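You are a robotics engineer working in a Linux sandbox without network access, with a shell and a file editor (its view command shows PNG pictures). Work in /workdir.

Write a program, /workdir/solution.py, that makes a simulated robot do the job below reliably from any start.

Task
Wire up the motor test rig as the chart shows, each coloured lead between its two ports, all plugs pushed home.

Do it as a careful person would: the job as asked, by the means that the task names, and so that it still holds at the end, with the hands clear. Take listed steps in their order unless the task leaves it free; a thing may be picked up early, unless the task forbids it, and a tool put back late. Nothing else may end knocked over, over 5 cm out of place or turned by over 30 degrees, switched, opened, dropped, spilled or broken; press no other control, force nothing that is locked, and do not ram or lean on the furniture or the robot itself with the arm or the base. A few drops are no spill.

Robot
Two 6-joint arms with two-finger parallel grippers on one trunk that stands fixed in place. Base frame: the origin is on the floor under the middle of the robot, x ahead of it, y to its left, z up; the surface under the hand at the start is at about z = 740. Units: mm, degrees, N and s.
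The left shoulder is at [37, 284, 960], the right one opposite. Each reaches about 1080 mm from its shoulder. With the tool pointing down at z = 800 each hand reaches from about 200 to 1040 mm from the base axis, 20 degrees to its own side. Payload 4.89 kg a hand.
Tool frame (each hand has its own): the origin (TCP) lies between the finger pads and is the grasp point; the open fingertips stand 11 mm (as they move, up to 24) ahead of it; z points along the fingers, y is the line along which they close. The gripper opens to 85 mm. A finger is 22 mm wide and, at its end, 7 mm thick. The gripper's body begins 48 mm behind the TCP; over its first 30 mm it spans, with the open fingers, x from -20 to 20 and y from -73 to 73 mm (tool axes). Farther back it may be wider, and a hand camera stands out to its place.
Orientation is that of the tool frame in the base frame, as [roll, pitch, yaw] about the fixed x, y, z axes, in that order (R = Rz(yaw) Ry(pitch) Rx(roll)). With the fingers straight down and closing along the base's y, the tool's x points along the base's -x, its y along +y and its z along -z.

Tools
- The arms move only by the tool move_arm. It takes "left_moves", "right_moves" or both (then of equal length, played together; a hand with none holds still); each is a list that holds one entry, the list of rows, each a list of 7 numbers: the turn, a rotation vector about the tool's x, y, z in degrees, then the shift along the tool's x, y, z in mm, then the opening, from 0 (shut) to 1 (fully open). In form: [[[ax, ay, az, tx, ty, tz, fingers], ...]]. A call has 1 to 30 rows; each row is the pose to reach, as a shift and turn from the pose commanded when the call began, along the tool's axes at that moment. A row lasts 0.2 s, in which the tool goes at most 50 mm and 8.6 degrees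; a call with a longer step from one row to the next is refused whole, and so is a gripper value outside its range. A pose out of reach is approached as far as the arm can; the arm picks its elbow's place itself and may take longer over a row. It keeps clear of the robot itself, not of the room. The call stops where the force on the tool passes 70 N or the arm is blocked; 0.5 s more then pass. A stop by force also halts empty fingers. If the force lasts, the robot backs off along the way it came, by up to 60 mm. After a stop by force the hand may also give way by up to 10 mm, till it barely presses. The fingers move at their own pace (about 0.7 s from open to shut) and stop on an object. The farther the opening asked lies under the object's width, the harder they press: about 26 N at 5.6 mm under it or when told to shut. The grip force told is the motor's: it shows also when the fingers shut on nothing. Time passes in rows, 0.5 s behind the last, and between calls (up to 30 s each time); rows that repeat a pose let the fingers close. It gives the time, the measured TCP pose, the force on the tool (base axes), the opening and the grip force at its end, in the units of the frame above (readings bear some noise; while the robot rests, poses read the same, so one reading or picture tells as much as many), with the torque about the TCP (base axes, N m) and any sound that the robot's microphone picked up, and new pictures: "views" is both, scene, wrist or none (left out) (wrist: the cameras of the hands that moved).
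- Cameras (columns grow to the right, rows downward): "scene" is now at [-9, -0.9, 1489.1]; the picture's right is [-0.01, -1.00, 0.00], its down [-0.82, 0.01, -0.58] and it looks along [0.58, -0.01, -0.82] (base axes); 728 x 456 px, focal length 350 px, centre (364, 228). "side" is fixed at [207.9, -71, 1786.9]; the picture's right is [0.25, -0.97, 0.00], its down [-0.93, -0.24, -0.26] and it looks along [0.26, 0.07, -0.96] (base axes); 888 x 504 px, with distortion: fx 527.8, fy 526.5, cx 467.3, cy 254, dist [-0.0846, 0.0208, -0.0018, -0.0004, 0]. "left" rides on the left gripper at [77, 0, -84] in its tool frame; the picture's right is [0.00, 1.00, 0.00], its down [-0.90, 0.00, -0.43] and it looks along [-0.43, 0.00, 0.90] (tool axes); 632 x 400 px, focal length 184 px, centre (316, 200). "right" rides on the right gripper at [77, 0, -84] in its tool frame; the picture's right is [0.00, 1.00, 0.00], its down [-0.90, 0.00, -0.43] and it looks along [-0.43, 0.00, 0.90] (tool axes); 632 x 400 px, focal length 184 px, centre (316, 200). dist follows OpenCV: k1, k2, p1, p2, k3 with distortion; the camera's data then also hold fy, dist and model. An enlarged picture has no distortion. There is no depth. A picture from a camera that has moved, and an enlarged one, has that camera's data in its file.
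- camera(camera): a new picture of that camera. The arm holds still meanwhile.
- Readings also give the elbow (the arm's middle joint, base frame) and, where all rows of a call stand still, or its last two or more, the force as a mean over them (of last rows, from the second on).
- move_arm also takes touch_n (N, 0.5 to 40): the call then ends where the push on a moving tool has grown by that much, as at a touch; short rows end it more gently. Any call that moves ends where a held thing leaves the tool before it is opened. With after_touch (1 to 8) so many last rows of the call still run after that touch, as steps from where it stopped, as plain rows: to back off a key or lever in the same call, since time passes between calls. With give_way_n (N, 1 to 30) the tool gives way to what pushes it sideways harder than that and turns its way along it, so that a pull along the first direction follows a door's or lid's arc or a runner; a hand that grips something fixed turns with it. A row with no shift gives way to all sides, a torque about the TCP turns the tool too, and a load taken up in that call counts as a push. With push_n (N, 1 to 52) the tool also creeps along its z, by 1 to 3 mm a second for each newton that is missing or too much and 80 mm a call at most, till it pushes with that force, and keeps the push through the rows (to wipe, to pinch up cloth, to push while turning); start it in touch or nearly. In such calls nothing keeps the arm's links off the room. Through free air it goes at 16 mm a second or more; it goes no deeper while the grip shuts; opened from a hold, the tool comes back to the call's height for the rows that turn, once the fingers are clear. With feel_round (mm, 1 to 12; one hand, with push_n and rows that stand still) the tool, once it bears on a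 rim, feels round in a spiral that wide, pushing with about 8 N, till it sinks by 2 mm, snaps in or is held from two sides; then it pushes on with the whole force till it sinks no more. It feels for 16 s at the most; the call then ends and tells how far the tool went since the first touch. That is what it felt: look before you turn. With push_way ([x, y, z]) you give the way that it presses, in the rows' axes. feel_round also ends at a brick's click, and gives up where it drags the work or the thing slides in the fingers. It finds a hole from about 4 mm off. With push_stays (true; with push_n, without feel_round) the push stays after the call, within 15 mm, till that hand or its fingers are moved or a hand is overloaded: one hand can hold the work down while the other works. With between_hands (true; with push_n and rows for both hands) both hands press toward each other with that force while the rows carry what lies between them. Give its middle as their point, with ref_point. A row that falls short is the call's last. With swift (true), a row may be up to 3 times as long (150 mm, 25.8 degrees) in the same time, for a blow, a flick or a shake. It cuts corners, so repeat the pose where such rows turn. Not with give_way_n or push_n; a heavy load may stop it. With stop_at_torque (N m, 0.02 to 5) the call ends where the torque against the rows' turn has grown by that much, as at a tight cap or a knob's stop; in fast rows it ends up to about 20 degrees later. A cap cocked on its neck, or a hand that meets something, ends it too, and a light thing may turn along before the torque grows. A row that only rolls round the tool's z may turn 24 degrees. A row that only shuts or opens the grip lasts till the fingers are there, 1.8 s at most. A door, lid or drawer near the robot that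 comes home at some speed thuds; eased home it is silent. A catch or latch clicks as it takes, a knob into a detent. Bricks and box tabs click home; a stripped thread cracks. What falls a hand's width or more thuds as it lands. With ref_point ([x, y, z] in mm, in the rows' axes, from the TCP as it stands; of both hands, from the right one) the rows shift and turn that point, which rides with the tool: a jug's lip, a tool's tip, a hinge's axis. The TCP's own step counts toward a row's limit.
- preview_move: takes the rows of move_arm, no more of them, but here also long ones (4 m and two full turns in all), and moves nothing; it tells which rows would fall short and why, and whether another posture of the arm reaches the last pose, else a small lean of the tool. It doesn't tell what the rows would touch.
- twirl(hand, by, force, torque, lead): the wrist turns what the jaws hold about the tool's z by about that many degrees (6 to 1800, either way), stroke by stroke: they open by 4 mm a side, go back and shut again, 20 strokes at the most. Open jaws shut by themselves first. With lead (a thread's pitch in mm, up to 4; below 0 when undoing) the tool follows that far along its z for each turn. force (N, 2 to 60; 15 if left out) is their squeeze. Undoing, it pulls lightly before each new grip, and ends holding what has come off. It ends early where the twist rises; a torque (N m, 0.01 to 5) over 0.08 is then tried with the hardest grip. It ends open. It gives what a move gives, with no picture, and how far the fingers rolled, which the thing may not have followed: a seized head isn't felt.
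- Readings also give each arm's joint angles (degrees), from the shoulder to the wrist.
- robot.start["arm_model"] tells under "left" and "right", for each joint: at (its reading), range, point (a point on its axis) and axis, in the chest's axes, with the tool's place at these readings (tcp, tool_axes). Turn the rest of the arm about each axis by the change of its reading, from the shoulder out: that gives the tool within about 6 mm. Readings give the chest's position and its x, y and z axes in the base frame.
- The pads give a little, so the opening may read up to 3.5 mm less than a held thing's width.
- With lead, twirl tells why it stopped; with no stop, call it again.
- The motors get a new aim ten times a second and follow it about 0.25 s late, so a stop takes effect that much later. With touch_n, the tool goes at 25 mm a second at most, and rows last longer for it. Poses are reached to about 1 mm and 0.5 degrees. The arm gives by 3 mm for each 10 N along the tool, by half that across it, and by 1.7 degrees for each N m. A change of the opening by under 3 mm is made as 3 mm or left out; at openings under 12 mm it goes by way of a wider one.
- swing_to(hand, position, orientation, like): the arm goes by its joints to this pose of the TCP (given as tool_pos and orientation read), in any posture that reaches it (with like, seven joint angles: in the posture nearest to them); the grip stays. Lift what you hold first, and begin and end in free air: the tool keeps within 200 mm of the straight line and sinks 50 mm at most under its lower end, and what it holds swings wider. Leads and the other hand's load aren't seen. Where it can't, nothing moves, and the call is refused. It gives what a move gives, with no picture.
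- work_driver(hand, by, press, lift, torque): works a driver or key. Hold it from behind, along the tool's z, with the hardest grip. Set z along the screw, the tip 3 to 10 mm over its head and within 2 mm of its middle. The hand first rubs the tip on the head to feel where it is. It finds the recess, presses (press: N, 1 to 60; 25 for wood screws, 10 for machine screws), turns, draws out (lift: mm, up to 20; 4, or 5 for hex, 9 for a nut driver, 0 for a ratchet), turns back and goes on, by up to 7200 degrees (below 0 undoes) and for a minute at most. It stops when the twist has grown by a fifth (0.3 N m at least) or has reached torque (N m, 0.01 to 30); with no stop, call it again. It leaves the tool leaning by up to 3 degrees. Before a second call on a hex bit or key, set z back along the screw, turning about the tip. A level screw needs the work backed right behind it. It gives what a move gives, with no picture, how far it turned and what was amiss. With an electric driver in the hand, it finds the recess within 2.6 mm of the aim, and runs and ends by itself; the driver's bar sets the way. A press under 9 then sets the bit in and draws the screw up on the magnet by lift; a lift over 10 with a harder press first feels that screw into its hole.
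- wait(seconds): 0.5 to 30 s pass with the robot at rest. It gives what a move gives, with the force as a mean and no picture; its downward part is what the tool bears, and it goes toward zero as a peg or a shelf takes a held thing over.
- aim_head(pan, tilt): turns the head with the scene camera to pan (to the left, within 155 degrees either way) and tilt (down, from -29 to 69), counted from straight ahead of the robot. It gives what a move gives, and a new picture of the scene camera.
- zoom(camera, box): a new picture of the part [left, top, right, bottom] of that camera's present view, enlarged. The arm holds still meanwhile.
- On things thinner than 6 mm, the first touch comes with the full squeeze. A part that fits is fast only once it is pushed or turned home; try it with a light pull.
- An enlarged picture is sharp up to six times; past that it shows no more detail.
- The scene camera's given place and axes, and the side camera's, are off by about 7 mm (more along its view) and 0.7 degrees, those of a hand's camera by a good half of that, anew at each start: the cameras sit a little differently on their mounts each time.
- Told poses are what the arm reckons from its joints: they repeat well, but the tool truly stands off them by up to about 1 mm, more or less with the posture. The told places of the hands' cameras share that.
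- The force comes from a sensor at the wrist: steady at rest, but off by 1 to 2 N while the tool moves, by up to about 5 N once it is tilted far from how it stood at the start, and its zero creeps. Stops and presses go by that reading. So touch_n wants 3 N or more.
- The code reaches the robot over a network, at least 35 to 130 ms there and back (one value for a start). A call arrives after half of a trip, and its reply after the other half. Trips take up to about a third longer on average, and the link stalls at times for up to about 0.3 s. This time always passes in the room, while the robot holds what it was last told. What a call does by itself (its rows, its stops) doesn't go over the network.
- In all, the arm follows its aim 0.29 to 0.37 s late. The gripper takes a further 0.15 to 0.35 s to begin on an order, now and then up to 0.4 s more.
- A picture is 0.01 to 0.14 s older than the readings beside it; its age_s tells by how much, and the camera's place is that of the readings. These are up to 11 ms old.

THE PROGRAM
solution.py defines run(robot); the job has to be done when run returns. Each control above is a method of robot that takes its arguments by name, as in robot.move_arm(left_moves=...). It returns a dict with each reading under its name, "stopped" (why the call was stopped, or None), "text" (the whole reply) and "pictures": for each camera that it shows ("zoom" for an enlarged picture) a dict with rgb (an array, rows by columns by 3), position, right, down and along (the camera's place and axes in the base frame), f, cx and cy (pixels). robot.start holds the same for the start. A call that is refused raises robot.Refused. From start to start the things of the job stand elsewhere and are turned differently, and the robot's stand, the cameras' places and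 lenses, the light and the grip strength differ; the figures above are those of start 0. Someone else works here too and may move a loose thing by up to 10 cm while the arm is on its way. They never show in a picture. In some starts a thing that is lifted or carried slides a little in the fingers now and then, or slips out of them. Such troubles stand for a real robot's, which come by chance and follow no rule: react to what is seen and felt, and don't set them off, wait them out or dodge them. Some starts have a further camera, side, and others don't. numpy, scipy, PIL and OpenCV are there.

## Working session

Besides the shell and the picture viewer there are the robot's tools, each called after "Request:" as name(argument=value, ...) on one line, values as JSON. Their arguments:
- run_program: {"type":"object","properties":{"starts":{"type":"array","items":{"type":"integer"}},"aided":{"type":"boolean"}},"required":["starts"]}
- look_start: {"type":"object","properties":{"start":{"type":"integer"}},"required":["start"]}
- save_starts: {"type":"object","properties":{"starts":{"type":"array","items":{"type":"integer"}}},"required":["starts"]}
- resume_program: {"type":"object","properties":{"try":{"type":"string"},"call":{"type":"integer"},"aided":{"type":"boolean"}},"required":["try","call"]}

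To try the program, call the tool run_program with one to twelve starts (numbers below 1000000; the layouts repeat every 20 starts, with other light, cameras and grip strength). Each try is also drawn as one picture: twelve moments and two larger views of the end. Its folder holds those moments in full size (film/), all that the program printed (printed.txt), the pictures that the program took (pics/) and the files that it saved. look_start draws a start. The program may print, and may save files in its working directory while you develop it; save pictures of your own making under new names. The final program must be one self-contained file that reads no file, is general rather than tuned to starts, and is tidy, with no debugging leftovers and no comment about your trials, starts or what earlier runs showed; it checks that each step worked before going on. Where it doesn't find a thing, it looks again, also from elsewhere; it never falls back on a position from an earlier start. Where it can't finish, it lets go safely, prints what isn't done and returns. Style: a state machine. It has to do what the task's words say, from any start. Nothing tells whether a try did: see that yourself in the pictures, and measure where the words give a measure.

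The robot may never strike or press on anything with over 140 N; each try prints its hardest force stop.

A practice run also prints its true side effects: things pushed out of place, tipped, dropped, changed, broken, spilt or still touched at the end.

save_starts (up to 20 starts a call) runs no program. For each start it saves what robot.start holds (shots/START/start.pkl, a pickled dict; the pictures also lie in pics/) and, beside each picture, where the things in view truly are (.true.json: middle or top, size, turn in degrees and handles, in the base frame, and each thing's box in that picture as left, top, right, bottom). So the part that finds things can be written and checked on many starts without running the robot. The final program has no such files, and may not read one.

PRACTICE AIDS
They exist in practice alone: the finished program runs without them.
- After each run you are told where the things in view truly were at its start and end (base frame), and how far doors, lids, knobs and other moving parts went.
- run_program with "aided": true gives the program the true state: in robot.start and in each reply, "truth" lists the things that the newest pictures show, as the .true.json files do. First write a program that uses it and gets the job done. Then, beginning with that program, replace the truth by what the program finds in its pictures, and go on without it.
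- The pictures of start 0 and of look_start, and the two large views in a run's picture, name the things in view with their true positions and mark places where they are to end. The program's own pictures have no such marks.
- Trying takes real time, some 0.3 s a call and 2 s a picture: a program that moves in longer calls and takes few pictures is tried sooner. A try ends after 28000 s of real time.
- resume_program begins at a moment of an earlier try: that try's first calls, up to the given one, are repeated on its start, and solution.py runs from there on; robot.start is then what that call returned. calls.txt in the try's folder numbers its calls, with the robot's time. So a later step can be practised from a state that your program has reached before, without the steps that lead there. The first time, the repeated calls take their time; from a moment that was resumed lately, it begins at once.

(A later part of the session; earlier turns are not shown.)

```bash
cd /workdir && cat dev/p4_run.py
```

```text
# ---------------------------------------------------------------- the job

class State(Enum):
    SURVEY = auto()
    CALIBRATE = auto()
    LOOK = auto()
    CHECK = auto()
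    PLAN = auto()
    SEARCH = auto()
    GRASP = auto()
    UNPLUG = auto()
    CARRY = auto()
    INSPECT = auto()
    ALIGN = auto()
    INSERT = auto()
    PRESS = auto()
    LAY = auto()
    RECOVER = auto()
    DONE = auto()


@dataclass
class Job:
    """Take a plug to a port or, with no port, lay it on the table at `spot` (s, d)."""
    colour: str
    plug: Plug = None
    port: int = None
    spot: tuple = None
    fly: bool = False
    run_in: float = 90.0
    turn: float = 0.0


class Wiring:
    """The state machine.  Each state is the method of its name and returns the next state."""

    def __init__(self, robot):
        self.robot = robot
        self.arms = [Arm(robot, "left"), Arm(robot, "right")]
        self.lenses = self.head = self.rig = self.chart = self.band = self.table = None
        self.job = self.grip = self.hole = None
        self.loose = {}         # colour: the plugs that lie on the table
        self.seated = {}        # port: how far its plug stands out
        self.home = set()       # the ports whose plugs were felt or heard to go home
        self.failed = []        # where grasps have failed
        self.leans = {}         # colour: the lean that suits a plug whose cord holds its nose up
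        self.tries = Counter()

    def run(self):
        state = State.SURVEY
        while state is not State.DONE:
            try:
                state = getattr(self, state.name.lower())()
            except (Setback, self.robot.Refused) as trouble:
                print(f"{state.name}: {trouble}")
                state = State.RECOVER if self.may_try("setback", MAX_SETBACKS) else State.DONE
        self.finish()

    def may_try(self, what, limit):
        self.tries[what] += 1
        return self.tries[what] <= limit

    # ------------------------------------------------------------ pictures

    def zoom(self, camera, box):
        picture = self.robot.zoom(camera=camera, box=list(box))["pictures"]["zoom"]
        return View(picture, self.lenses[camera])

    def head_view(self, points):
        return self.zoom("scene", self.head.frame(points))

    def table_view(self):
        return self.head_view(self.rig.box((-390, 550), (-60, 250), [TABLE_Z]))

    def hand_view(self, arm, eye, heading, lean, box):
        """Put the arm's camera at `eye` and take a picture."""
        pose = pose_at(eye, heading, lean)
        pose = moved(pose, -tool_axes(pose) @ HAND_CAMERA)
        if np.linalg.norm(pose[:3] - arm.pose[:3]) > 250:
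            arm.travel(pose)
        else:
            arm.move(pose)
        return self.zoom(arm.side, box)

    def further_views(self):
        """Closer views of the table, first from the head and then from the hands."""
        for s in (0, 400, -300):
            yield self.head_view(self.rig.box((s - 230, s + 230), (-40, 300), [TABLE_Z]))
        for s in (0, 330, -280):
            eye = self.rig.point(s, 300, TABLE_Z + 330)
            yield self.hand_view(self.take_arm(eye), eye, self.rig.heading, 0, TABLE_BOX)

    def sighting(self, camera, view):
        """The ports that the view shows, in the form that `adjust` takes."""
        guesses = filter(None, (find_port_row(view, self.rig, (35, 45), 3, least=0.25), self.rig))
        spots = max((spot_ports(view, guess, range(len(PORT_S)), 10) for guess in guesses), key=len)
        if len(spots) < 3:
            raise Setback(f"the {camera} camera does not see the ports")
        return camera, view.picture, list(spots), view.pixel(np.array(list(spots.values())))

    # ------------------------------------------------------------ choices

    def open_ports(self, colour):
        """The lead's ports that have no plug yet, the right one first."""
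        return [port for port in self.chart[colour][::-1] if port not in self.seated]

    def waiting(self):
        """The leads still to be wired, from the right."""
        order = sorted(COLOURS, key=lambda colour: -self.chart[colour][1])
        return [colour for colour in order if self.open_ports(colour) and self.tries[colour] <= MAX_JOBS_A_LEAD]

    def colour_for(self, port):
        return next(colour for colour in COLOURS if port in self.chart[colour])

    def loop_span(self, colour):
        """The stretch of the panel in front of which the wired lead will hang."""
        left, right = PORT_S[list(self.chart[colour])]
        return right - 8, left + 25

    def in_loop(self, plug, colour):
        s, d, _ = self.rig.local(plug.centre)
        low, high = self.loop_span(colour)
        return low < s < high and d < 185

    def covered(self, colour, points):
        """Which of the points on the table the lead lies on."""
        return self.table.sample(self.table.masks[colour], points) > 0.5

    def leads_on(self, points, where, but):
        """The unwired leads, save one, that lie on the chosen ones of these points (2 mm apart)."""
        return [colour for colour in self.waiting() if colour != but and len(self.open_ports(colour)) == 2
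                and np.sum(self.covered(colour, points) & where) > 10]

    def grasp_for(self, plug, view):
        return plan_grasp(view, self.rig, self.seated, plug, self.failed, self.leans.get(plug.colour, LEAN))

    def best_grasp(self, colour):
        """The easiest grasp of the lead's loose plugs, of the right-hand one for choice."""
        grasps = [self.grasp_for(plug, self.table) for plug in self.loose[colour]]
        return min(filter(None, grasps), default=None,
                   key=lambda grasp: grasp.cost + 0.004 * self.rig.local(grasp.plug.centre)[0])

    def port_job(self, plug):
        """Wire the plug, flying the lead unless it can be dragged in from the left over open table."""
        ports = self.open_ports(plug.colour)
        if len(ports) == 1:
            return Job(plug.colour, plug, port=ports[0])
        places = [self.rig.local(other.centre)[0] for other in self.loose[plug.colour]]
        if min(places) < max(PORT_S[[ports[0], *self.seated]]) + 70:
            return Job(plug.colour, plug, port=ports[0], fly=True)
        table = self.rig.point(np.arange(max(places) + 150, PORT_S[ports[0]], -2)[None],
                               np.arange(50, 260, 2)[:, None], TABLE_Z)
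        swept = np.logical_or.accumulate(self.covered(plug.colour, table), axis=1)
        return Job(plug.colour, plug, port=ports[0], fly=bool(self.leads_on(table, swept, plug.colour)))

    def aside_job(self, plug, wanted_s, run_in):
        """Lay the plug on open table, where the leads that are wired earlier will not cover it."""
        colour, ports = plug.colour, self.open_ports(plug.colour)
        if len(ports) == 1:
            return Job(colour, plug, spot=(PORT_S[ports[0]] + 45, 120))
        spans = [self.loop_span(other) for other in itertools.takewhile(lambda c: c != colour, self.waiting())]

        def allowed(s, d):
            ends = plug.centre, self.rig.point(s, d, 0)
            return (any(max(map(arm.stretch, ends)) < REACH for arm in self.arms)
                    and not any(low - 80 < s < high + 80 for low, high in spans))

        s, d = free_spot(self.table, self.rig, colour, (wanted_s, 110), allowed)
        mate = sum((other.centre - plug.centre) @ direction(plug.heading + 90) for other in self.loose[colour])
        side = 1.0 if mate >= 0 else -1.0
        return Job(colour, plug, spot=(s - 60 * side, d), fly=True, run_in=run_in * side)

    def clearing_job(self, colours):
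        """Move one of these leads out of the way, the last to be wired first."""
        for colour in colours[::-1]:
            grasp = self.best_grasp(colour)
            if grasp and self.may_try(("aside", colour), 5):
                return self.aside_job(grasp.plug, PORT_S[self.chart[colour][1]] + 260, run_in=60)
        return None

    def take_arm(self, *points):
        """Choose the arm that is handier for the points, and park the other."""
        self.arm, other = sorted(self.arms, key=lambda arm: max(map(arm.stretch, points)))
        other.park()
        return self.arm

    # ------------------------------------------------------------ handling

    def park(self):
        for arm in self.arms:
            arm.park()

    def holding(self, s, d, z):
        """The pose that holds the plug level at this place."""
        return self.grip.pose(self.rig.point(s, d, z), self.rig.heading + self.job.turn)

    def aloft(self, s, d):
        """The pose in which the lead hangs free over this place, or as near it as the arm reaches."""
        poses = [self.holding(s + shift * self.arm.sign, d, FLYING_Z) for shift in range(0, 300, 10)]
        return next((pose for pose in poses if self.arm.stretch(pose) < FLYING_REACH), poses[-1])

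    def bear(self, *poses, **options):
        """Move with the plug, and make sure that it is still held."""
        self.arm.move(*poses, **options)
        if not self.arm.holds_something:
            raise Setback(f"the {self.job.colour} plug slipped out of the fingers")

    def pin_depth(self):
        """How far the pin's tip is past the panel, by the arm's own reading."""
        return (self.grip.centre(self.arm.measured) - self.hole) @ self.rig.inward + PIN_TIP

    def push(self, depth, force):
        """Push on toward that depth of the pin, or until the force is met; True at a snap."""
        shift = (depth - self.pin_depth()) * self.rig.inward
        self.arm.attempt(moved(self.arm.pose, shift), speed=10, touch_n=force)
        return self.arm.heard_snap

    def let_go(self, retreat=0.0):
        arm = self.arm
        arm.ease()
        arm.fingers(max(arm.opening, 22))
        self.grip = None
        arm.move(moved(arm.pose, 25 * UP - retreat * self.rig.inward),
                 moved(arm.pose, HOVER * UP - 2 * retreat * self.rig.inward), speed=80)

    def take_seated(self, port):
        """Grip the barrel of the plug that is in the port."""
        self.hole = self.rig.port(port)
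        arm = self.take_arm(self.hole)
        sine, cosine = np.sin(np.radians(LEAN)), np.cos(np.radians(LEAN))
        self.grip = Grip(np.array([-GRIP_BACK * cosine, 0, 19 + GRIP_BACK * sine]), LEAN)
        pose = self.grip.pose(self.hole - (BARREL_HALF + self.seated[port]) * self.rig.inward, self.rig.heading)
        arm.opening = 23
        arm.travel(moved(pose, HOVER * UP - 10 * self.rig.inward))
        arm.move(moved(pose, 20 * UP), speed=80)
        arm.move(pose, speed=20, touch_n=8)
        arm.fingers(0)
        if not arm.holds_barrel:
            raise Setback(f"the fingers missed the plug in port {port + 1}")

    # ------------------------------------------------------------ states

    def survey(self):
        """Find the rig and read the chart, from another angle at each try."""
        if not self.may_try("survey", MAX_SURVEYS):
            return State.DONE
        self.park()
        self.lenses = {camera: np.zeros(6) for camera in ("scene", "left", "right")}
        pan, tilt = HEAD_ANGLES[(self.tries["survey"] - 1) % len(HEAD_ANGLES)]
        self.head = View(self.robot.aim_head(pan=pan, tilt=tilt)["pictures"]["scene"], np.zeros(6))
        ahead = Rig(650, 12 * pan, 0)
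        view = self.head_view(ahead.box((-480, 480), (-200, 250), [TABLE_Z]))
        self.rig = find_port_row(view, ahead, (250, 250), 30, least=0.5)
        if self.rig is None:
            raise Setback("the rig is not in sight")
        view = self.head_view(self.rig.box((-380, 380), (-130, -330), (TABLE_Z + 90, TABLE_Z + 300)))
        self.chart = read_chart(view, self.rig)
        if self.chart is None:
            raise Setback("the chart could not be read")
        return State.CALIBRATE

    def calibrate(self):
        """Measure the rig's place and the cameras' mounting errors on the row of ports."""
        sightings, aside = [], 60 - 20 * (self.tries["survey"] - 1)
        for arm in self.arms:
            for turn, lean, height, back in ((35, 30, 150, 180), (-35, 30, 150, 180), (0, 12, 205, 150)):
                heading = self.rig.heading + turn
                eye = self.rig.point(aside * arm.sign, 0, PORT_Z + height) - back * direction(heading)
                sightings.append(self.sighting(arm.side, self.hand_view(arm, eye, heading, lean, PANEL_BOX)))
                self.lenses, self.rig, misfit = adjust(sightings, self.lenses, self.rig, (4, 0.5))
                if misfit > 1.0:
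                    raise Setback("the pictures disagree about the ports")
            arm.park()
        view = self.table_view()
        self.lenses, _, _ = adjust([self.sighting("scene", view)], self.lenses, self.rig, (8, 0.8), move_rig=False)
        self.band = lettering(View(view.picture, self.lenses["scene"]), self.rig)
        return State.LOOK

    def look(self):
        """See where the rig stands and where the loose plugs lie."""
        self.park()
        self.table = self.table_view()
        self.rig = follow_rig(self.table, self.rig, self.band) or self.rig
        self.loose = {colour: find_plugs(self.table, self.rig, colour)[:2] for colour in COLOURS}
        return State.CHECK

    def check(self):
        """See which plugs are in their ports, and whether one of them needs another push."""
        view = self.head_view(self.rig.box((-RIG_HALF, RIG_HALF), (0, 70), [PORT_Z]))
        ports = range(len(PORT_S))
        empty = spot_ports(view, self.rig, ports, 3)
        for port in ports:
            gap, score = fit_seated(view, self.rig, port, self.colour_for(port))
            if score > SEATED_SCORE:
                self.seated[port] = max(gap, 0.0)
            elif port in empty:
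                self.seated.pop(port, None)
            if self.seated.get(port, np.inf) > HOME_GAP:
                self.home.discard(port)
        for port in self.seated:
            if port not in self.home and self.may_try(("press", port), MAX_PRESSES):
                self.job = Job(self.colour_for(port), port=port)
                return State.PRESS
        return State.PLAN

    def plan(self):
        """Choose the next plug to move, and where to."""
        waiting = self.waiting()
        if not waiting:
            return State.DONE
        colour = waiting[0]
        started = len(self.open_ports(colour)) == 1
        grasp = self.best_grasp(colour)
        in_the_way = [other for other in waiting[1:]
                      if not started and any(self.in_loop(plug, colour) for plug in self.loose[other])]
        if grasp and grasp.cost > 0.6:
            around = grasp.plug.centre + combinations(span(26, 2), span(26, 2), [-3])
            in_the_way += self.leads_on(around, True, colour)
        self.job = self.clearing_job(in_the_way)
        if self.job:
            return State.GRASP
        self.tries[colour] += 1
        self.job = Job(colour)
        if started and self.tries[colour] % JOBS_BEFORE_UNPLUGGING == 0:
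            return State.UNPLUG
        if grasp is None or grasp.cost > MAX_COST:
            return State.SEARCH
        self.job = self.port_job(grasp.plug)
        return State.GRASP

    def search(self):
        """Look closer for a plug to take; failing that, take the lead by its seated plug or as a heap."""
        colour = self.job.colour
        plugged = len(self.open_ports(colour)) == 1
        overview = self.table
        for view in itertools.chain(self.further_views(), [overview]):
            self.table = view
            self.loose[colour] = find_plugs(view, self.rig, colour, or_heap=view is overview and not plugged)[:2]
            grasp = self.best_grasp(colour)
            if grasp and (grasp.cost <= MAX_COST or not plugged):
                self.job = self.port_job(grasp.plug)
                return State.GRASP
        self.tries[colour] += 3
        if not plugged:
            raise Setback(f"no {colour} plug can be taken")
        return State.UNPLUG

    def grasp(self):
        """Look at the plug from just over it, then go down and take it."""
        job, plug = self.job, self.job.plug
        goal = self.rig.point(*job.spot, LYING_Z) if job.port is None else self.rig.port(job.port)
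        arm = self.take_arm(plug.centre, goal)
        grasp = self.grasp_for(plug, self.table)
        arm.opening = grasp.opening
        arm.travel(moved(grasp.pose, HOVER * UP))
        for _ in range(4):
            view = self.zoom(arm.side, BELOW_BOX)
            seen = find_plugs(view, self.rig, job.colour, near=plug.centre, or_heap=job.plug.score < 0.75)
            plug = min(seen, key=lambda other: np.linalg.norm(other.centre - plug.centre), default=None)
            refined = plug and self.grasp_for(plug, view)
            if not refined or np.linalg.norm(plug.centre - job.plug.centre) > 25:
                self.failed.append(grasp.pose[:3])
                raise Setback(f"the {job.colour} plug does not lie as it was seen")
            grasp, hover = refined, moved(refined.pose, HOVER * UP)
            settled = np.abs(hover - arm.pose).max() < 8
            arm.opening = grasp.opening
            arm.move(hover, speed=80)
            if settled:
                break
        self.failed.append(grasp.pose[:3])
        arm.move(moved(grasp.pose, 22 * UP), speed=80)
        arm.attempt(grasp.pose, speed=20, touch_n=6)
        if arm.measured[2] > grasp.pose[2] + 3:
            if clearance(self.rig, self.seated, arm.pose, arm.opening + 26) > 3:
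                arm.opening += 26       # a finger that opens on a thing rolls it out of the way
                arm.attempt(moved(arm.pose, -3 * UP), speed=5, touch_n=10)
            raise Setback("the fingers came down on something")
        arm.fingers(0)
        if not (arm.holds_something if grasp.rough else arm.holds_barrel):
            raise Setback(f"the fingers shut to {arm.width} mm, not on the plug")
        self.failed.clear()
        offset = tool_axes(arm.measured).T @ (plug.centre - arm.measured[:3])
        self.grip = Grip(offset * [1, 0, 1], grasp.pose[4])
        if grasp.rough:
            self.job = self.aside_job(plug, self.rig.local(plug.centre)[0], run_in=110)
            if abs(wrap(plug.heading - grasp.pose[3])) > 90:
                self.job.turn = -100 * np.sign(wrap(plug.heading - self.rig.heading))
        return State.CARRY

    def unplug(self):
        """Pull the lead's seated plug, to fly the lead clear and wire it anew."""
        job = self.job
        job.port = next(port for port in self.chart[job.colour] if port in self.seated)
        self.take_seated(job.port)
        self.home.discard(job.port)
        self.bear(moved(self.arm.pose, -30 * self.rig.inward), speed=15)
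        del self.seated[job.port]
        self.job = Job(job.colour, port=self.chart[job.colour][1], fly=True)
        return State.CARRY

    def carry(self):
        """Lift the plug and bring it near its goal, dragging the lead or flying it over the others."""
        arm, job = self.arm, self.job
        s, d, _ = self.rig.local(self.grip.centre(arm.pose))
        goal_s, goal_d = job.spot if job.port is None else (PORT_S[job.port] + 50, 110)
        clear = moved(arm.pose, 15 * UP)
        if job.fly:
            self.bear(clear, moved(clear, 130 * UP - 15 * self.rig.inward), self.aloft(s, 105), speed=130)
            self.bear(self.aloft(goal_s + job.run_in, goal_d), speed=100, rest=4)
        else:
            self.bear(clear, self.holding(s, max(d, 75), LYING_Z + 90), speed=110)
        self.bear(self.holding(goal_s, goal_d, LYING_Z + 90), speed=100)
        return State.LAY if job.port is None else State.INSPECT

    def inspect(self):
        """See how the plug lies in the fingers, and whether it can go home so."""
        arm, job = self.arm, self.job
        pose = self.holding(PORT_S[job.port] + 50, 125, LYING_Z + 45)
        self.bear(pose_at(pose[:3], pose[3]), speed=100)
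        grip, score = fit_held(self.zoom(arm.side, HELD_BOX), job.colour, arm.measured, self.grip)
        if score < HELD_SCORE:
            if self.may_try(("unsure", job.port), 3):
                raise Setback(f"the {job.colour} plug has shifted in the fingers")
            return State.ALIGN
        nose_up, self.grip = self.grip.lean - grip.lean, grip
        if grip.lean > 40 or clearance(self.rig, (), self.holding(PORT_S[job.port], BARREL_HALF, PORT_Z), 14) < 2:
            self.leans[job.colour] = LEAN + np.clip(nose_up, 0, 20)
            raise Setback(f"the {job.colour} plug sits askew in the fingers")
        return State.ALIGN

    def align(self):
        """See where the port is from just in front of it."""
        arm, job = self.arm, self.job
        for aside in (30, -30):
            self.bear(self.holding(PORT_S[job.port] + aside, 47, PORT_Z + 80), speed=100)
            view = self.zoom(arm.side, AHEAD_BOX)
            for spot in spot_ports(view, self.rig, [job.port], 6).values():
                self.hole = view.eye + (spot - view.eye) * (PORT_Z - view.eye[2]) / (spot[2] - view.eye[2])
                return State.INSERT
        raise Setback(f"port {job.port + 1} is not where it was")

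    def insert(self):
        """Set the pin in the port, feeling for the hole if need be, and push the plug home."""
        arm, job = self.arm, self.job
        ready = self.grip.pose(self.hole - (PIN_TIP + 7) * self.rig.inward, self.rig.heading)
        self.bear(moved(ready, 30 * UP - 5 * self.rig.inward), ready, speed=60)
        self.bear(ready)
        snapped = self.push(9, 10)
        if not snapped and self.pin_depth() < 4:
            touched = self.pin_depth()
            arm.feel(self.rig.inward, 6)
            snapped = arm.heard_snap
            if not snapped and self.pin_depth() < touched + 3:
                raise Setback(f"the {job.colour} plug did not find its port")
        if not (snapped or self.push(PIN_LENGTH + 6, 24) or self.push(PIN_LENGTH + 13, 30)):
            raise Setback(f"the {job.colour} plug did not snap home")
        self.seated[job.port] = 0.0
        self.home.add(job.port)
        self.leans.pop(job.colour, None)
        self.let_go(retreat=5)
        return State.LOOK

    def press(self):
        """Take a plug in its port anew and push it home."""
        port = self.job.port
        self.take_seated(port)
        if self.push(PIN_LENGTH + 13, 30) or self.seated[port] <= HOME_GAP:
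            self.home.add(port)
        self.let_go(retreat=5)
        return State.LOOK

    def lay(self):
        """Put the plug down on the table, clear of other plugs, and let go."""
        arm, centre = self.arm, self.grip.centre(self.arm.pose)
        view = self.zoom(arm.side, BELOW_BOX)
        others = [plug.centre for colour in COLOURS for plug in find_plugs(view, self.rig, colour, near=centre)]
        spots = centre + np.outer((0, 25, -25, 50, -50), self.rig.left)
        spot = max(spots, key=lambda spot: min([45] + [np.linalg.norm((spot - other)[:2]) for other in others]))
        over = moved(arm.pose, spot - centre)
        arm.attempt(over, moved(over, (LYING_Z + 18 - centre[2]) * UP), speed=80)
        arm.attempt(moved(arm.pose, -17 * UP), speed=20, touch_n=5)
        self.let_go()
        return State.LOOK

    def recover(self):
        """Put down what the hand carries, get clear, and look anew."""
        if self.band is None:
            return State.SURVEY
        arm = self.arm
        if self.grip and arm.holds_something and self.job.port not in self.seated:
            s, d, z = self.rig.local(self.grip.centre(arm.measured))
            arm.attempt(moved(arm.measured, min(d - 65, 0) * self.rig.inward), speed=30)
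            if self.job.port is not None:
                arm.attempt(self.holding(s + 30, 130, max(z, PORT_Z + 20)), speed=80)
            return State.LAY
        if arm.pose[2] < SAFE_Z or arm.opening == 0:
            self.let_go()
        return State.LOOK

    def finish(self):
        """Leave the hands empty and clear, and tell what is not done."""
        try:
            if self.recover() is State.LAY:
                self.lay()
            self.park()
        except (Setback, self.robot.Refused) as trouble:
            print(f"The hands could not be parked: {trouble}")
        undone = [colour for colour in COLOURS if not (self.chart and self.home >= set(self.chart[colour]))]
        print(f"Not done: the {', '.join(undone)} lead." if undone else "All five leads are wired and pushed home.")


def run(robot):
    Wiring(robot).run()
```

```bash
cd /workdir && cat dev/p1_geom.py dev/p2_see.py
```

```text
"""Wires the motor test rig as its chart shows.

The head camera finds the rig, reads the chart and maps the leads.  The leads
are wired from the rig's right end to its left, one plug at a time, each drawn
in from the left so that its second plug trails on open table.  The hand
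cameras guide every grasp and every plug to its port.  Units: mm, degrees, N.
"""
import itertools
from collections import Counter
from dataclasses import dataclass
from enum import Enum, auto
from functools import cached_property

import cv2
import numpy as np
from scipy.optimize import least_squares
from scipy.spatial.transform import Rotation

UP = np.array([0.0, 0.0, 1.0])
TABLE_Z = 740.0
COLOURS = ("red", "green", "blue", "yellow", "white")

# The chart's inks against its paper: the logarithms of red and of blue over green.
INKS = {"red": (1.22, -0.06), "green": (-1.0, -0.62), "blue": (-0.65, 0.69), "yellow": (0.18, -1.68)}

# The rig.  Its own axes: s along the panel to the left, d out of the panel.
RIG_HALF, RIG_DEPTH, RIG_TOP, RIG_PEAK = 230.0, 110.0, TABLE_Z + 105, TABLE_Z + 180
PORT_S = np.array([200.0, 160, 110, 70, 20, -20, -70, -110, -160, -200])
PORT_Z, PORT_RADIUS = TABLE_Z + 42.5, 8.0

# A plug, measured along its axis from the middle of its barrel.
BARREL_HALF, BARREL_RADIUS, PIN_LENGTH, BOOT_END = 15.0, 6.5, 14.0, -24.3
PIN_TIP = BARREL_HALF + PIN_LENGTH
LYING_Z = TABLE_Z + BARREL_RADIUS

# The hands.
FULL_OPENING, FINGER_TIP, FINGER_HALF, FINGER_THICK = 85.0, 24.0, 11.0, 7.0
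HAND_CAMERA = np.array([77.0, 0.0, -84.0])
FINGERS_DOWN = np.diag([-1.0, 1.0, -1.0])
LEAN, MAX_HEADING, ROW_TIME = 15.0, 120.0, 0.2
GRIP_BACK, TIP_CLEARANCE, HOVER = 2.5, 1.0, 60.0
SAFE_Z, FLYING_Z = RIG_PEAK + 50, LYING_Z + 370
REACH, FLYING_REACH = 860.0, 800.0

# Zoom boxes of a hand camera.
PANEL_BOX, TABLE_BOX, BELOW_BOX = (126, 20, 506, 260), (136, 60, 496, 288), (166, 70, 466, 260)
HELD_BOX, AHEAD_BOX = (246, 180, 386, 270), (216, 150, 416, 276)

# Least scores of fits.
LYING_SCORE, HEAP_SCORE, HELD_SCORE, SEATED_SCORE = 0.62, 0.4, 0.63, 0.6

HOME_GAP, MAX_COST, JOBS_BEFORE_UNPLUGGING = 2.0, 3.0, 8
HEAD_ANGLES = ((0, 50), (0, 44), (15, 48), (-15, 48))
MAX_SURVEYS, MAX_JOBS_A_LEAD, MAX_PRESSES, MAX_SETBACKS = 6, 24, 4, 60


# ---------------------------------------------------------------- geometry

def unit(v):
    return v / np.linalg.norm(v, axis=-1, keepdims=True)


def direction(heading, rise=0.0):
    """Unit vectors of the given headings and elevations."""
    h, r = np.broadcast_arrays(np.radians(heading), np.radians(rise))
    return np.stack([np.cos(h) * np.cos(r), np.sin(h) * np.cos(r), np.sin(r)], -1)


def wrap(angle):
    return (angle + 180.0) % 360.0 - 180.0


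def ramp(x, low, high):
    return np.clip((x - low) / (high - low), 0.0, 1.0)


def span(half, step):
    """Evenly spaced values from -half to half."""
    return np.linspace(-half, half, 2 * int(round(half / step)) + 1)


def combinations(*values):
    """Every combination of the values, one to a row."""
    return np.stack([m.ravel() for m in np.meshgrid(*values, indexing="ij")], -1)


def pose_at(position, heading, lean=LEAN):
    """A pose of a hand: x, y, z, heading, lean toward that heading, and roll."""
    return np.array([*position, heading, lean, 0.0])


def moved(pose, shift):
    return pose + np.pad(shift, (0, 3))


def tool_axes(pose):
    """The tool's axes: fingers down, the camera behind them."""
    turn = Rotation.from_euler("xyz", [pose[5], -pose[4], pose[3]], degrees=True)
    return turn.as_matrix() @ FINGERS_DOWN


@dataclass
class Rig:
    """The middle of the panel's foot, and the heading that leads into the ports."""
    x: float
    y: float
    heading: float

    @property
    def inward(self):
        return direction(self.heading)

    @property
    def left(self):
        return direction(self.heading + 90)

    def point(self, s, d, z):
        s, d, z = (np.asarray(v, float)[..., None] for v in (s, d, z))
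        return np.array([self.x, self.y, 0.0]) + s * self.left - d * self.inward + z * UP

    def local(self, point):
        off = point - np.array([self.x, self.y, 0.0])
        return off @ self.left, -(off @ self.inward), off[..., 2]

    def port(self, index):
        return self.point(PORT_S[index], 0, PORT_Z)

    def shifted(self, s, d, turn=0.0):
        x, y, _ = self.point(s, d, 0)
        return Rig(x, y, self.heading + turn)

    def box(self, s, d, z):
        """The corners of a box given by its bounds in the rig's axes."""
        return self.point(*combinations(s, d, z).T)


@dataclass
class Plug:
    colour: str
    centre: np.ndarray
    heading: float
    score: float = 1.0

    @property
    def axis(self):
        return direction(self.heading)


@dataclass
class Grip:
    """A held plug: its middle in tool axes, and the hand's lean at which it lies level."""
    offset: np.ndarray
    lean: float

    def centre(self, pose):
        return pose[:3] + tool_axes(pose) @ self.offset

    def pose(self, centre, heading):
        pose = pose_at(centre, heading, self.lean)
        return moved(pose, -tool_axes(pose) @ self.offset)


class View:
    """A picture, with its camera's told place put right by `lens` (shift, turn)."""

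    def __init__(self, picture, lens):
        self.picture = picture
        self.rgb = picture["rgb"]
        self.focal = picture["f"]
        self.middle = np.array([picture["cx"], picture["cy"]])
        told = np.stack([picture["right"], picture["down"], picture["along"]], 1)
        self.eye = picture["position"] + told @ lens[:3]
        self.axes = told @ Rotation.from_rotvec(lens[3:], degrees=True).as_matrix()

    def pixel(self, points):
        seen = (points - self.eye) @ self.axes
        return self.middle + self.focal * seen[..., :2] / np.maximum(seen[..., 2:], 1.0)

    def sample(self, image, points):
        """The image's values where the points appear; zero outside the picture."""
        pixels = (self.pixel(points) - 0.5).astype(np.float32).reshape(-1, 2)
        padded = np.resize(pixels, (-(-len(pixels) // 512), 512, 2))
        values = cv2.remap(image, padded, None, cv2.INTER_LINEAR)
        values = values.reshape(-1, *image.shape[2:])[:len(pixels)]
        return values.reshape(points.shape[:-1] + image.shape[2:])

    def covers(self, points):
        pixels = self.pixel(points)
        return np.all((pixels > 0) & (pixels < self.rgb.shape[1::-1]), -1)

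    def frame(self, points):
        """The zoom box that holds the points."""
        size = np.array(self.rgb.shape[1::-1], float)
        pixels = self.pixel(points)
        low, high = pixels.min(0), pixels.max(0)
        extent = size * np.clip(np.max((high - low) / size), 1 / 6, 0.98)
        corner = np.clip((low + high - extent) / 2, 0, size - extent)
        return [int(v) for v in (*corner, *(corner + extent))]

    def shadow(self, points):
        """The mask of the points' convex hull."""
        mask = np.zeros(self.rgb.shape[:2], np.uint8)
        pixels = np.clip(self.pixel(points), -2e4, 2e4).astype(np.int32)
        return cv2.fillConvexPoly(mask, cv2.convexHull(pixels), 1)

    @cached_property
    def light(self):
        """Logarithm of red, green and blue."""
        return np.log(cv2.GaussianBlur(self.rgb.astype(np.float32), (0, 0), 0.8) + 4)

    @cached_property
    def grey(self):
        return self.rgb.astype(np.float32).mean(2)

    @cached_property
    def tint(self):
        """Red and blue against green, counted from the wooden table's."""
        tint = self.light[..., ::2] - self.light[..., 1:2]
        wood = np.array([0.19, -0.16], np.float32)
        for reach in (0.18, 0.1):
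            near = np.linalg.norm(tint[::3, ::3] - wood, axis=2) < reach
            if near.mean() > 0.02:
                wood = np.median(tint[::3, ::3][near], 0)
        return tint - wood

    @cached_property
    def shine(self):
        """How much brighter in blue each pixel is than the table round it."""
        blue = self.light[..., 2]
        wood = (np.linalg.norm(self.tint, axis=2) < 0.09) & (self.grey > 20)
        small = lambda image: cv2.resize(image.astype(np.float32), None, fx=0.125, fy=0.125,
                                         interpolation=cv2.INTER_AREA)
        blur = lambda image: (cv2.GaussianBlur(image, (0, 0), 1.5)
                              + 0.05 * cv2.GaussianBlur(image, (0, 0), 6) + 1e-3 * image.mean())
        table = blur(small(blue * wood)) / (blur(small(wood)) + 1e-9)
        return blue - cv2.resize(table, blue.shape[::-1])

    @cached_property
    def neutral(self):
        return ramp(np.linalg.norm(self.tint - (-0.14, 0.13), axis=2), 0.3, 0.2)

    @cached_property
    def masks(self):
        """For each colour of lead, how much each pixel looks like it (0 to 1)."""
        red, blue = self.tint[..., 0], self.tint[..., 1]
        glare = ramp(self.rgb, 200.0, 250.0)
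        blown = glare[..., 1] ** 2 * ramp(blue, 0.03, -0.05) * ramp(red, -0.04, -0.1)
        masks = {
            "red": ramp(red * (1 + glare[..., 0]), 0.25, 0.55) * ramp(blue, -0.35, -0.15),
            "green": ramp(red, -0.25, -0.55) * ramp(blue, 0.1, -0.05),
            "blue": ramp(blue, 0.3, 0.55) * ramp(red, -0.15, -0.35),
            "yellow": np.maximum(ramp(blue, -0.35, -0.7), blown) * ramp(np.abs(red), 0.4, 0.25),
            "white": ramp(self.shine, 0.15, 0.45) * self.neutral,
        }
        return {colour: mask.astype(np.float32) for colour, mask in masks.items()}

    def off_rig(self, rig):
        """The mask of all but the rig's housing."""
        housing = rig.box((-RIG_HALF - 1, RIG_HALF + 1), (1, -RIG_DEPTH), (TABLE_Z, RIG_TOP))
        return 1 - self.shadow(housing)


# ---------------------------------------------------------------- seeing the rig

def disc_match(image, step, margin=3.5):
    """How well each pixel of a flat view, `step` mm a pixel, centres a dark port."""
    offsets = span(PORT_RADIUS + margin, step)
    disc = ramp(np.hypot(*np.meshgrid(offsets, offsets)), PORT_RADIUS - 0.7, PORT_RADIUS + 0.7)
    match = cv2.matchTemplate(image, disc.astype(np.float32), cv2.TM_CCOEFF_NORMED)
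    return np.pad(match, len(offsets) // 2)


def find_port_row(view, around, reach, turn, least):
    """The rig whose ten ports best explain the dark spots near `around`, or None."""
    step = 2.0
    s, d = span(reach[0] + RIG_HALF, step), span(reach[1], step)
    offsets = np.round(PORT_S / step).astype(int)
    best, rig = least, None
    for change in span(turn, 1.0):
        trial = around.shifted(0, 0, change)
        flat = view.sample(view.grey, trial.point(s[None], d[:, None], PORT_Z))
        dark = cv2.blur(flat, (13, 13)) > 1.2 * cv2.blur(flat, (5, 5)) + 1
        match = cv2.dilate(disc_match(flat, step) * dark, np.ones((3, 5)))
        total = np.mean([np.roll(match, -offset, 1) for offset in offsets], 0)
        total[:, np.abs(s) > reach[0]] = 0
        row, column = np.unravel_index(total.argmax(), total.shape)
        if total[row, column] > best:
            best, rig = total[row, column], trial.shifted(s[column], d[row])
    return rig


def spot_ports(view, rig, ports, reach):
    """Where on the panel's plane the open ports appear: {port: point}."""
    step = 0.25
    offsets = span(reach + PORT_RADIUS + 3.5, step)
    found = {}
    for port in ports:
        patch = rig.point(PORT_S[port] + offsets[None], 0, PORT_Z + offsets[:, None])
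        if not view.covers(patch[len(offsets) // 2, len(offsets) // 2]):
            continue
        match = cv2.GaussianBlur(disc_match(view.sample(view.grey, patch), step), (0, 0), 1)
        row, column = np.unravel_index(match.argmax(), match.shape)
        disc = patch[row, column] + 11 * np.array([UP, -UP, rig.left, -rig.left])
        inside = max(abs(offsets[row]), abs(offsets[column])) < reach - 0.6
        if match[row, column] > 0.72 and inside and view.covers(disc).all():
            found[port] = patch[row, column]
    return found


def adjust(sightings, lenses, rig, spread, move_rig=True):
    """Fit the cameras' mounting errors, and the rig, to sightings of its ports.

    A sighting is (camera, picture, ports, pixels).  Gives the lenses, the rig
    and the misfit in mm."""
    cameras = sorted({sighting[0] for sighting in sightings})

    def unpack(x):
        return (dict(lenses, **dict(zip(cameras, x[3:].reshape(-1, 6)))),
                rig.shifted(*x[:3]) if move_rig else rig)

    def misfits(x):
        fitted, placed = unpack(x)
        errors = []
        for camera, picture, ports, pixels in sightings:
            view, points = View(picture, fitted[camera]), placed.port(ports)
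            scale = (points - view.eye) @ view.axes[:, 2:] / view.focal
            errors.append(((view.pixel(points) - pixels) * scale).ravel())
        return np.concatenate(errors)

    prior = np.concatenate([[300.0, 300.0, 30.0], np.tile(np.repeat(spread, 3), len(cameras))])
    fit = least_squares(lambda x: np.concatenate([misfits(x) / 0.5, x / prior]),
                        np.zeros(len(prior)), loss="soft_l1", f_scale=2.0)
    return (*unpack(fit.x), float(np.sqrt(np.mean(misfits(fit.x) ** 2))))


def lettering(view, rig, margin=(0, 0)):
    """The panel's lettered band seen from the front, at 1 mm a pixel."""
    s, z = span(RIG_HALF - 6 + margin[0], 1), span(22 + margin[1], 1)
    return view.sample(view.grey, rig.point(s[None], 0, PORT_Z + 34 + z[:, None]))


def match_lettering(view, rig, band, margin):
    """The rig shifted so that its lettering lies on `band`, and how well it then does."""
    match = cv2.matchTemplate(lettering(view, rig, margin), band, cv2.TM_CCOEFF_NORMED)
    row, column = np.unravel_index(match.argmax(), match.shape)
    level = rig.point(0, 0, PORT_Z + 34)
    ray = level + (column - margin[0]) * rig.left + (row - margin[1]) * UP - view.eye
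    x, y, _ = view.eye + ray * (level[2] - view.eye[2]) / ray[2]
    return float(match[row, column]), Rig(x, y, rig.heading)


def follow_rig(view, rig, band):
    """The rig as it stands now: the same one if it has not moved, None if it is not seen."""
    def gap(other):
        return np.linalg.norm(other.port([0, -1]) - rig.port([0, -1]), axis=1).max()

    def best(trials, margin):
        return max((match_lettering(view, trial, band, margin) for trial in trials),
                   key=lambda result: result[0])

    score, found = match_lettering(view, rig, band, (4, 4))
    if score > 0.75 and gap(found) < 1.5:
        return rig
    score, found = best((rig.shifted(0, d, turn) for d in span(120, 20) for turn in span(30, 1.5)),
                        (130, 14))
    for turns in (span(1.5, 0.5), span(0.4, 0.1)):
        score, found = best((found.shifted(0, 0, turn) for turn in turns), (5, 5))
    if score < 0.5:
        return None
    return rig if gap(found) < 2.0 else found


# ---------------------------------------------------------------- reading the chart

def ring(image, centre, radius):
    turn = np.radians(np.arange(0, 360, 15))
    x, y = (np.round(centre[k] + radius * f(turn)).astype(int) for k, f in enumerate((np.cos, np.sin)))
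    return image[np.clip(y, 0, image.shape[0] - 1), np.clip(x, 0, image.shape[1] - 1)]


def read_chart(view, rig):
    """{colour: (left port, right port)} from the chart's row of dots, or None."""
    plane = rig.point(-span(420, 1)[None], -200, TABLE_Z + 200 - span(170, 1)[:, None])
    grey, tint = view.sample(view.grey, plane), view.sample(view.tint, plane)
    tint -= np.median(tint[grey >= np.percentile(grey, 88)], 0)
    paper = np.linalg.norm(tint, axis=2) < 0.13
    dots = []
    for colour, ink in INKS.items():
        painted = np.linalg.norm(tint - ink, axis=2) < 0.55 * np.linalg.norm(ink)
        depth = cv2.distanceTransform(painted.astype(np.uint8), cv2.DIST_L2, 5)
        depth = cv2.GaussianBlur(depth, (0, 0), 2)
        rows, columns = np.nonzero((depth == cv2.dilate(depth, np.ones((21, 21)))) & (depth > 2))
        peaks = [(depth[y, x], x, y) for x, y in zip(columns, rows)
                 if ring(paper, (x, y), 16).mean() > 0.45]
        if len(peaks) < 2:
            return None
        dots += [(x, y, colour) for _, x, y in sorted(peaks)[-2:]]
    dots.sort()
    places = np.array([dot[:2] for dot in dots], float)

    def white_dot(centre):
        inside = np.median(ring(grey, centre, 2))
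        rim = np.min([ring(grey, centre, radius) for radius in range(5, 14)], 0)
        return ring(paper, centre, 2).mean() > 0.5 and np.mean(rim < 0.9 * inside) > 0.5

    readings = []
    for white in itertools.combinations(range(len(PORT_S)), 2):
        ports = [port for port in range(len(PORT_S)) if port not in white]
        curve = np.polyfit(PORT_S[ports], places, 2)
        row = np.vander(PORT_S, 3) @ curve
        misfit = np.abs(row[ports] - places).max()
        if misfit < 3.5 and all(white_dot(row[port]) for port in white):
            readings.append((misfit, white, ports))
    if not readings:
        return None
    _, white, ports = min(readings)
    chart = {colour: tuple(port for port, dot in zip(ports, dots) if dot[2] == colour)
             for colour in INKS}
    return dict(chart, white=white)


# ---------------------------------------------------------------- seeing plugs

def rim(place, radius, angles):
    """Rows of (place along the axis, radius, angle round the rim from its foremost point)."""
    return combinations(np.atleast_1d(place), [radius], angles)


SIDES = (-90, 90)
FRONT_RIM = rim(BARREL_HALF, BARREL_RADIUS, span(75, 18.75))
BOOT = np.concatenate([rim(-21.5, 3.15, SIDES), rim(BOOT_END, 2.8, (-115, -90, 90, 115)),
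                       rim((-28, -31), 1.9, SIDES)])
OUTLINE = np.concatenate([FRONT_RIM, rim(span(12, 6), BARREL_RADIUS, SIDES), BOOT,
                          rim(-BARREL_HALF, BARREL_RADIUS, (-128, -116, -104, 104, 116, 128))])
CREASES = (rim(-BARREL_HALF, BARREL_RADIUS, span(54, 13.5)), rim(BOOT_END, 2.8, span(125, 25)))


def steps_across(view, image, edge, centres, axes, gaps):
    """The image just inside a plug's edge less the image just outside: [gap, point, plug]."""
    sight = unit(centres - view.eye)
    across = unit(np.cross(axes, sight))
    slant = np.sum(axes * sight, -1, keepdims=True)
    foremost = np.cross(axes, across) * np.where(slant < 0, -1, 1)
    place, radius, angle = edge.T[:, :, None, None]
    cos, sin = np.cos(np.radians(angle)), np.sin(np.radians(angle))
    points = centres + place * axes + radius * (sin * across + cos * foremost)
    out = unit(cos * unit(axes - slant * sight) + (np.abs(slant) + 1e-3) * sin * across)
    return np.array([view.sample(image, points - gap * out) - view.sample(image, points + gap * out)
                     for gap in gaps])


def outline_score(view, mask, centres, axes, gaps):
    return steps_across(view, mask, OUTLINE, centres, axes, gaps).mean((0, 1))


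def fit_plug(view, mask, plug, reach, turn):
    """The lying plug within `reach` and `turn` of `plug` that best fits the mask."""
    stages = ((reach, 2.0, turn, 12.0, (1.8,)), (3.0, 0.75, 9.0, 3.0, (0.8, 1.6)),
              (0.75, 0.25, 2.0, 1.0, (0.4, 0.9, 1.6)))
    for half, step, half_turn, turn_step, gaps in stages:
        trials = combinations(span(half, step), span(half, step), span(half_turn, turn_step))
        centres, headings = plug.centre + trials * [1, 1, 0], plug.heading + trials[:, 2]
        best = outline_score(view, mask, centres, direction(headings), gaps).argmax()
        plug = Plug(plug.colour, centres[best], wrap(headings[best]))
    plug.score = float(outline_score(view, mask, plug.centre[None], plug.axis[None], (1.8,))[0])
    return plug


def find_plugs(view, rig, colour, near=None, or_heap=False):
    """The plugs of a colour that lie on the table (or `near` a point), best first.

    With `or_heap`, the lead's bulkiest part stands in where no single plug is made out."""
    if near is None:
        area = rig.point(span(600, 1.5)[None], 100 + span(260, 1.5)[:, None], LYING_Z)
    else:
        area = near * [1, 1, 0] + LYING_Z * UP + np.stack(
            [*np.meshgrid(span(75, 1.5), span(75, 1.5)), np.zeros((101, 101))], -1)
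    mask = view.masks[colour] * view.off_rig(rig)
    flat = view.sample(mask, area)
    bulk = cv2.GaussianBlur(flat, (0, 0), 2.5) - cv2.blur(flat, (27, 27))
    peaks = (bulk == cv2.dilate(bulk, np.ones((7, 7)))) & (bulk > 0.33)
    spots = area[peaks][np.argsort(-bulk[peaks])[:6]]
    fits = [fit_plug(view, mask, Plug(colour, spot, 0.0), 10.0, 180.0) for spot in spots]
    plugs = []
    for plug in sorted(fits, key=lambda plug: -plug.score):
        apart = all(np.linalg.norm(plug.centre - other.centre) > 11.5 for other in plugs)
        if plug.score > LYING_SCORE and apart:
            plugs.append(plug)
    return plugs or [heap for heap in fits[:1] if or_heap and heap.score > HEAP_SCORE]


def fit_held(view, colour, pose, grip):
    """The grip that best explains the plug seen between the fingers, and its score."""
    axes = tool_axes(pose)
    level = pose[4] - grip.lean
    frame = np.array([direction(pose[3], level), axes[:, 1], direction(pose[3], level + 90)])
    # Shaded by the hand, a white plug is no brighter than the table, only paler.
    paint = view.tint @ np.float32([-9, 8.5]) if colour == "white" else view.masks[colour]
    seeds = np.zeros((1, 3))
    for ranges, gaps in ((((9, 0.5), (2, 0.5), (24, 1.0)), (0.4, 0.8)),
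                         (((0.4, 0.2), (0.2, 0.2), (0.5, 0.5)), (0.25, 0.5))):
        trials = (seeds[:, None] + combinations(*(span(*limits) for limits in ranges))).reshape(-1, 3)
        along, aside, pitch = trials.T
        raised = BARREL_HALF * np.abs(np.sin(np.radians(pitch)))
        centres = grip.centre(pose) + np.stack([along, aside, raised], 1) @ frame
        pins = direction(pose[3], level + pitch)
        parts = [np.clip(steps_across(view, paint, edge, centres, pins, gaps), -1, 1)
                 for edge in (FRONT_RIM, BOOT)]
        parts += [np.tanh(4 * np.linalg.norm(steps_across(view, view.light, edge, centres, pins, gaps), axis=-1))
                  for edge in CREASES]
        scores = np.mean([part.mean((0, 1)) for part in parts], 0)
        seeds = trials[np.argsort(scores)[-200:]]
    best = scores.argmax()
    return Grip(axes.T @ (centres[best] - pose[:3]), grip.lean - pitch[best]), float(scores[best])


def fit_seated(view, rig, port, colour):
    """How far a plug of the colour stands out from being home in the port, and the score."""
    mask = view.masks[colour]
    if colour == "white":
        panel = rig.point(PORT_S[port] + span(24, 1)[None], 0, PORT_Z - 18 + span(12, 1)[:, None])
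        blue = view.light[..., 2] - np.median(view.sample(view.light, panel)[..., 2])
        mask = (ramp(blue, 0.05, 0.25) * view.neutral).astype(np.float32)
    aside, gap = combinations(span(2.5, 0.5), 6 + span(9, 0.25)).T
    centres = rig.point(PORT_S[port] + aside, BARREL_HALF + gap, PORT_Z)
    axes = np.tile(rig.inward, (len(gap), 1))
    best = outline_score(view, mask, centres, axes, (0.5, 1.0, 1.6)).argmax()
    return float(gap[best]), float(outline_score(view, mask, centres[[best]], axes[:1], (1.6,))[0])
```

```bash
cd /workdir && ls runs | tail -8; cat dev/x_drop.py; cat dev/tail.py; cat dev/build.sh; cat dev/ed.py; cat dev/story.sh; cat dev/reach.py; ls runs/021* | head -30
```

```text
021_start40
021_start42
021_start45
021_start46
021_start49
021_start52
021_start53
021_start56
_bear = Wiring.bear; _rng = []
def _b(self, *poses, **o):
    if not _rng: _rng.append(np.random.default_rng(int(self.rig.x * 1000)))
    r = _rng[0]
    if self._state in ("carry", "inspect") and r.random() < (0.25 if self.job.fly else 0.07) and self.may_try("drop", 4):
        k = r.integers(len(poses)); a = poses[k - 1] if k else self.arm.pose
        self.arm.move(*poses[:k], a + (poses[k] - a) * r.random(), speed=o.get("speed", 100))
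        self.arm.fingers(30); self.arm.fingers(0)
        raise Setback("forced drop %s at %s" % (self.job.colour, np.round(self.rig.local(self.arm.pose[:3]))))
    return _bear(self, *poses, **o)
Wiring.bear = _b


# ================================================================ development only
import pickle, traceback
from PIL import Image
np.set_printoptions(precision=1, suppress=True, linewidth=200)
_log = open("log.txt", "w"); _pics = []
def log(*a): print(*a, file=_log, flush=True)
class _Spy:
    def __init__(s, robot): s.r = robot; s.start = robot.start; s.Refused = robot.Refused; s.n = 0; s.w = None; s.truth = None
    def __getattr__(s, name):
        def call(**kw):
            r = getattr(s.r, name)(**kw); s.n += 1
            if name == "move_arm":
                h = "left" if "left_moves" in kw else "right"; arm = s.w.arms[h == "right"]
                p = np.array(r[h + "_tool_pos"]); loc = np.array(s.w.rig.local(p)) if s.w.rig else p
                extra = [l[:150] for l in r["text"].split("\n") if not l.startswith(("left", "right", "time", "chest", "head", "truth"))]
                log(f"  #{s.n} t={r['time']} {h[0]} n={len(kw[h+'_moves'][0])}", {k: v for k, v in kw.items() if k in ("touch_n", "push_n", "feel_round")} or "", loc,
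                    "F", r[h + "_contact_force"], "w", r[h + "_gripper_width"], r[h + "_grasp_force"], r["stopped"] or "", extra or "")
            if name == "zoom":
                w = s.w; pic = dict(r["pictures"]["zoom"]); s.truth = r.get("truth")
                arm = None if kw["camera"] == "scene" else w.arms[kw["camera"] == "right"]
                ok, jpg = cv2.imencode(".png", pic["rgb"]); pic["rgb"] = jpg
                _pics.append(dict(n=s.n, state=w._state, camera=kw["camera"], pic=pic, truth=s.truth, lenses=dict(w.lenses), rig=w.rig and (w.rig.x, w.rig.y, w.rig.heading),
                                  pose=arm and arm.measured, seated=dict(w.seated), colour=w.job and w.job.colour, port=w.job and w.job.port, grip=w.grip and (w.grip.offset, w.grip.lean)))
                log(f"  #{s.n} zoom {kw['camera']}")
            return r
        return call
def _wrap(name):
    f = getattr(Wiring, name)
    def g(self):
        self._state = name; log(name.upper())
        try: r = f(self)
        except Setback as e:
            log("SETBACK", e); raise
        if name == "look":
            log("   rig", np.array([self.rig.x, self.rig.y, self.rig.heading]), *[f"{c[0]}({self.rig.local(p.centre)[0]:.0f},{self.rig.local(p.centre)[1]:.0f},{p.heading-self.rig.heading:.0f}|{p.score:.2f})" for c in COLOURS for p in self.loose.get(c, [])])
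        if name == "plan" and self.job: log("   job", self.job.colour, self.job.port, self.job.spot, "fly" * bool(self.job.fly), self.job.plug and np.array(self.rig.local(self.job.plug.centre)))
        if name in ("grasp", "inspect") and self.grip: log("   grip", self.grip.offset, round(self.grip.lean, 1))
        if name == "align": log("   hole off", np.array(self.rig.local(self.hole)) - [PORT_S[self.job.port], 0, PORT_Z])
        return r
    setattr(Wiring, name, g)
for _s in State:
    if hasattr(Wiring, _s.name.lower()): _wrap(_s.name.lower())
_push = Wiring.push
def _p(self, *a):
    r = _push(self, *a); log("   push", a, "depth %.1f" % self.pin_depth(), "snap" * bool(r)); return r
Wiring.push = _p
_fit_held = fit_held
def fit_held(*a):
    r = _fit_held(*a); log("   held", r[0].offset, "%.1f score %.2f" % (r[0].lean, r[1])); return r
_plan_grasp = plan_grasp
def plan_grasp(*a):
    r = _plan_grasp(*a); log("   grasp?", r and (r.opening, r.pose[3:5] - [r.plug.heading, 0], 'rough'*r.rough, round(float(r.cost), 2), round(r.plug.score, 2))); return r
_fit_seated = fit_seated; _seats = []
def fit_seated(*a):
    r = _fit_seated(*a); _seats.append("%.1f|%.2f" % r)
    if len(_seats) == 10: log("   seats", *_seats); _seats.clear()
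    return r
def run(robot):
    spy = _Spy(robot); w = spy.w = Wiring(spy); w._state = None
    try: w.run()
    except Exception: traceback.print_exc(file=_log); traceback.print_exc()
    pickle.dump(_pics, open("pics.pkl", "wb"))
#!/bin/sh
cd /workdir; cat dev/p1_geom.py dev/p2_see.py dev/p3_arm.py dev/p4_run.py > dev/clean.py
if [ "$1" = clean ]; then cp dev/clean.py solution.py; else cat dev/clean.py dev/tail.py $1 > solution.py; fi
python -m py_compile solution.py && wc -l dev/clean.py
def sub(p,a,b):
    s=open(p).read(); assert s.count(a)>=1,(p,a); open(p,'w').write(s.replace(a,b))
def between(p,a,b,new):
    s=open(p).read(); i=s.index(a); j=s.index(b,i); open(p,'w').write(s[:i]+new+s[j:])
P1,P2,P3,P4=('/workdir/dev/p1_geom.py','/workdir/dev/p2_see.py','/workdir/dev/p3_arm.py','/workdir/dev/p4_run.py')
grep -v "^  #" /workdir/runs/$1/log.txt | grep -E "  rig|job|SETB|^(LAY|PRESS|UNPLUG|SEARCH)|held" | sed 's/array//; s/np.float64//g; s/|0\.[0-9]*//g; s/rig \[[^]]*\]//' | cut -c1-170
exec(open('/workdir/dev/lib.py').read())
S=pickle.load(open('shots/0/start.pkl','rb')); M=S['arm_model']['left']
J=[dict(at=a,range=r,point=p,axis=x) for a,r,p,x in zip(M['at'],M['range'],M['point'],M['axis'])]
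def fk(q):
    R=np.eye(3); t=np.zeros(3)
    for j,a in zip(J,q):
        r=Rotation.from_rotvec(np.array(j['axis'])*(a-j['at']),degrees=True).as_matrix(); p=np.array(j['point'])
        t=t+R@(p-r@p); R=R@r
    return R@np.array(M['tcp'])+t+[0,0,960],R@np.array(M['tool_axes']).T
q0=np.array([j['at'] for j in J],float); print(fk(q0))
lo=np.array([j['range'][0] for j in J],float)-1e-3; hi=np.array([j['range'][1] for j in J],float)+1e-3
def ok(pose,q):
    def f(q):
        p,R=fk(q); return np.concatenate([p-pose[:3],200*Rotation.from_matrix(R.T@tool_axes(pose)).as_rotvec()])
    r=least_squares(f,q,bounds=(lo,hi),max_nfev=60); return np.abs(r.fun).max()<1,r.x
for z in (767,830,970,1087,1137):
  out=[]
  for x,h,lean in ((450,0,15),(650,0,15),(650,60,15),(650,-60,15)):
    q=q0.copy(); y=200
    while True:
        good,q2=ok(pose_at((x,y,z),h,lean),q)
        if not good: break
        q=q2; y-=15
    out.append(f"x{x} h{h}: y={y+15} stretch {np.hypot(x-60,y+15-420):.0f}")
  print(z,out)
runs/021_start40:
calls.txt
film
film.png
log.txt
pics
pics.pkl
printed.txt
solution.py

runs/021_start42:
calls.txt
film
film.png
log.txt
pics
pics.pkl
printed.txt
solution.py

runs/021_start45:
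calls.txt
film
film.png
log.txt
pics
pics.pkl
printed.txt
solution.py
```

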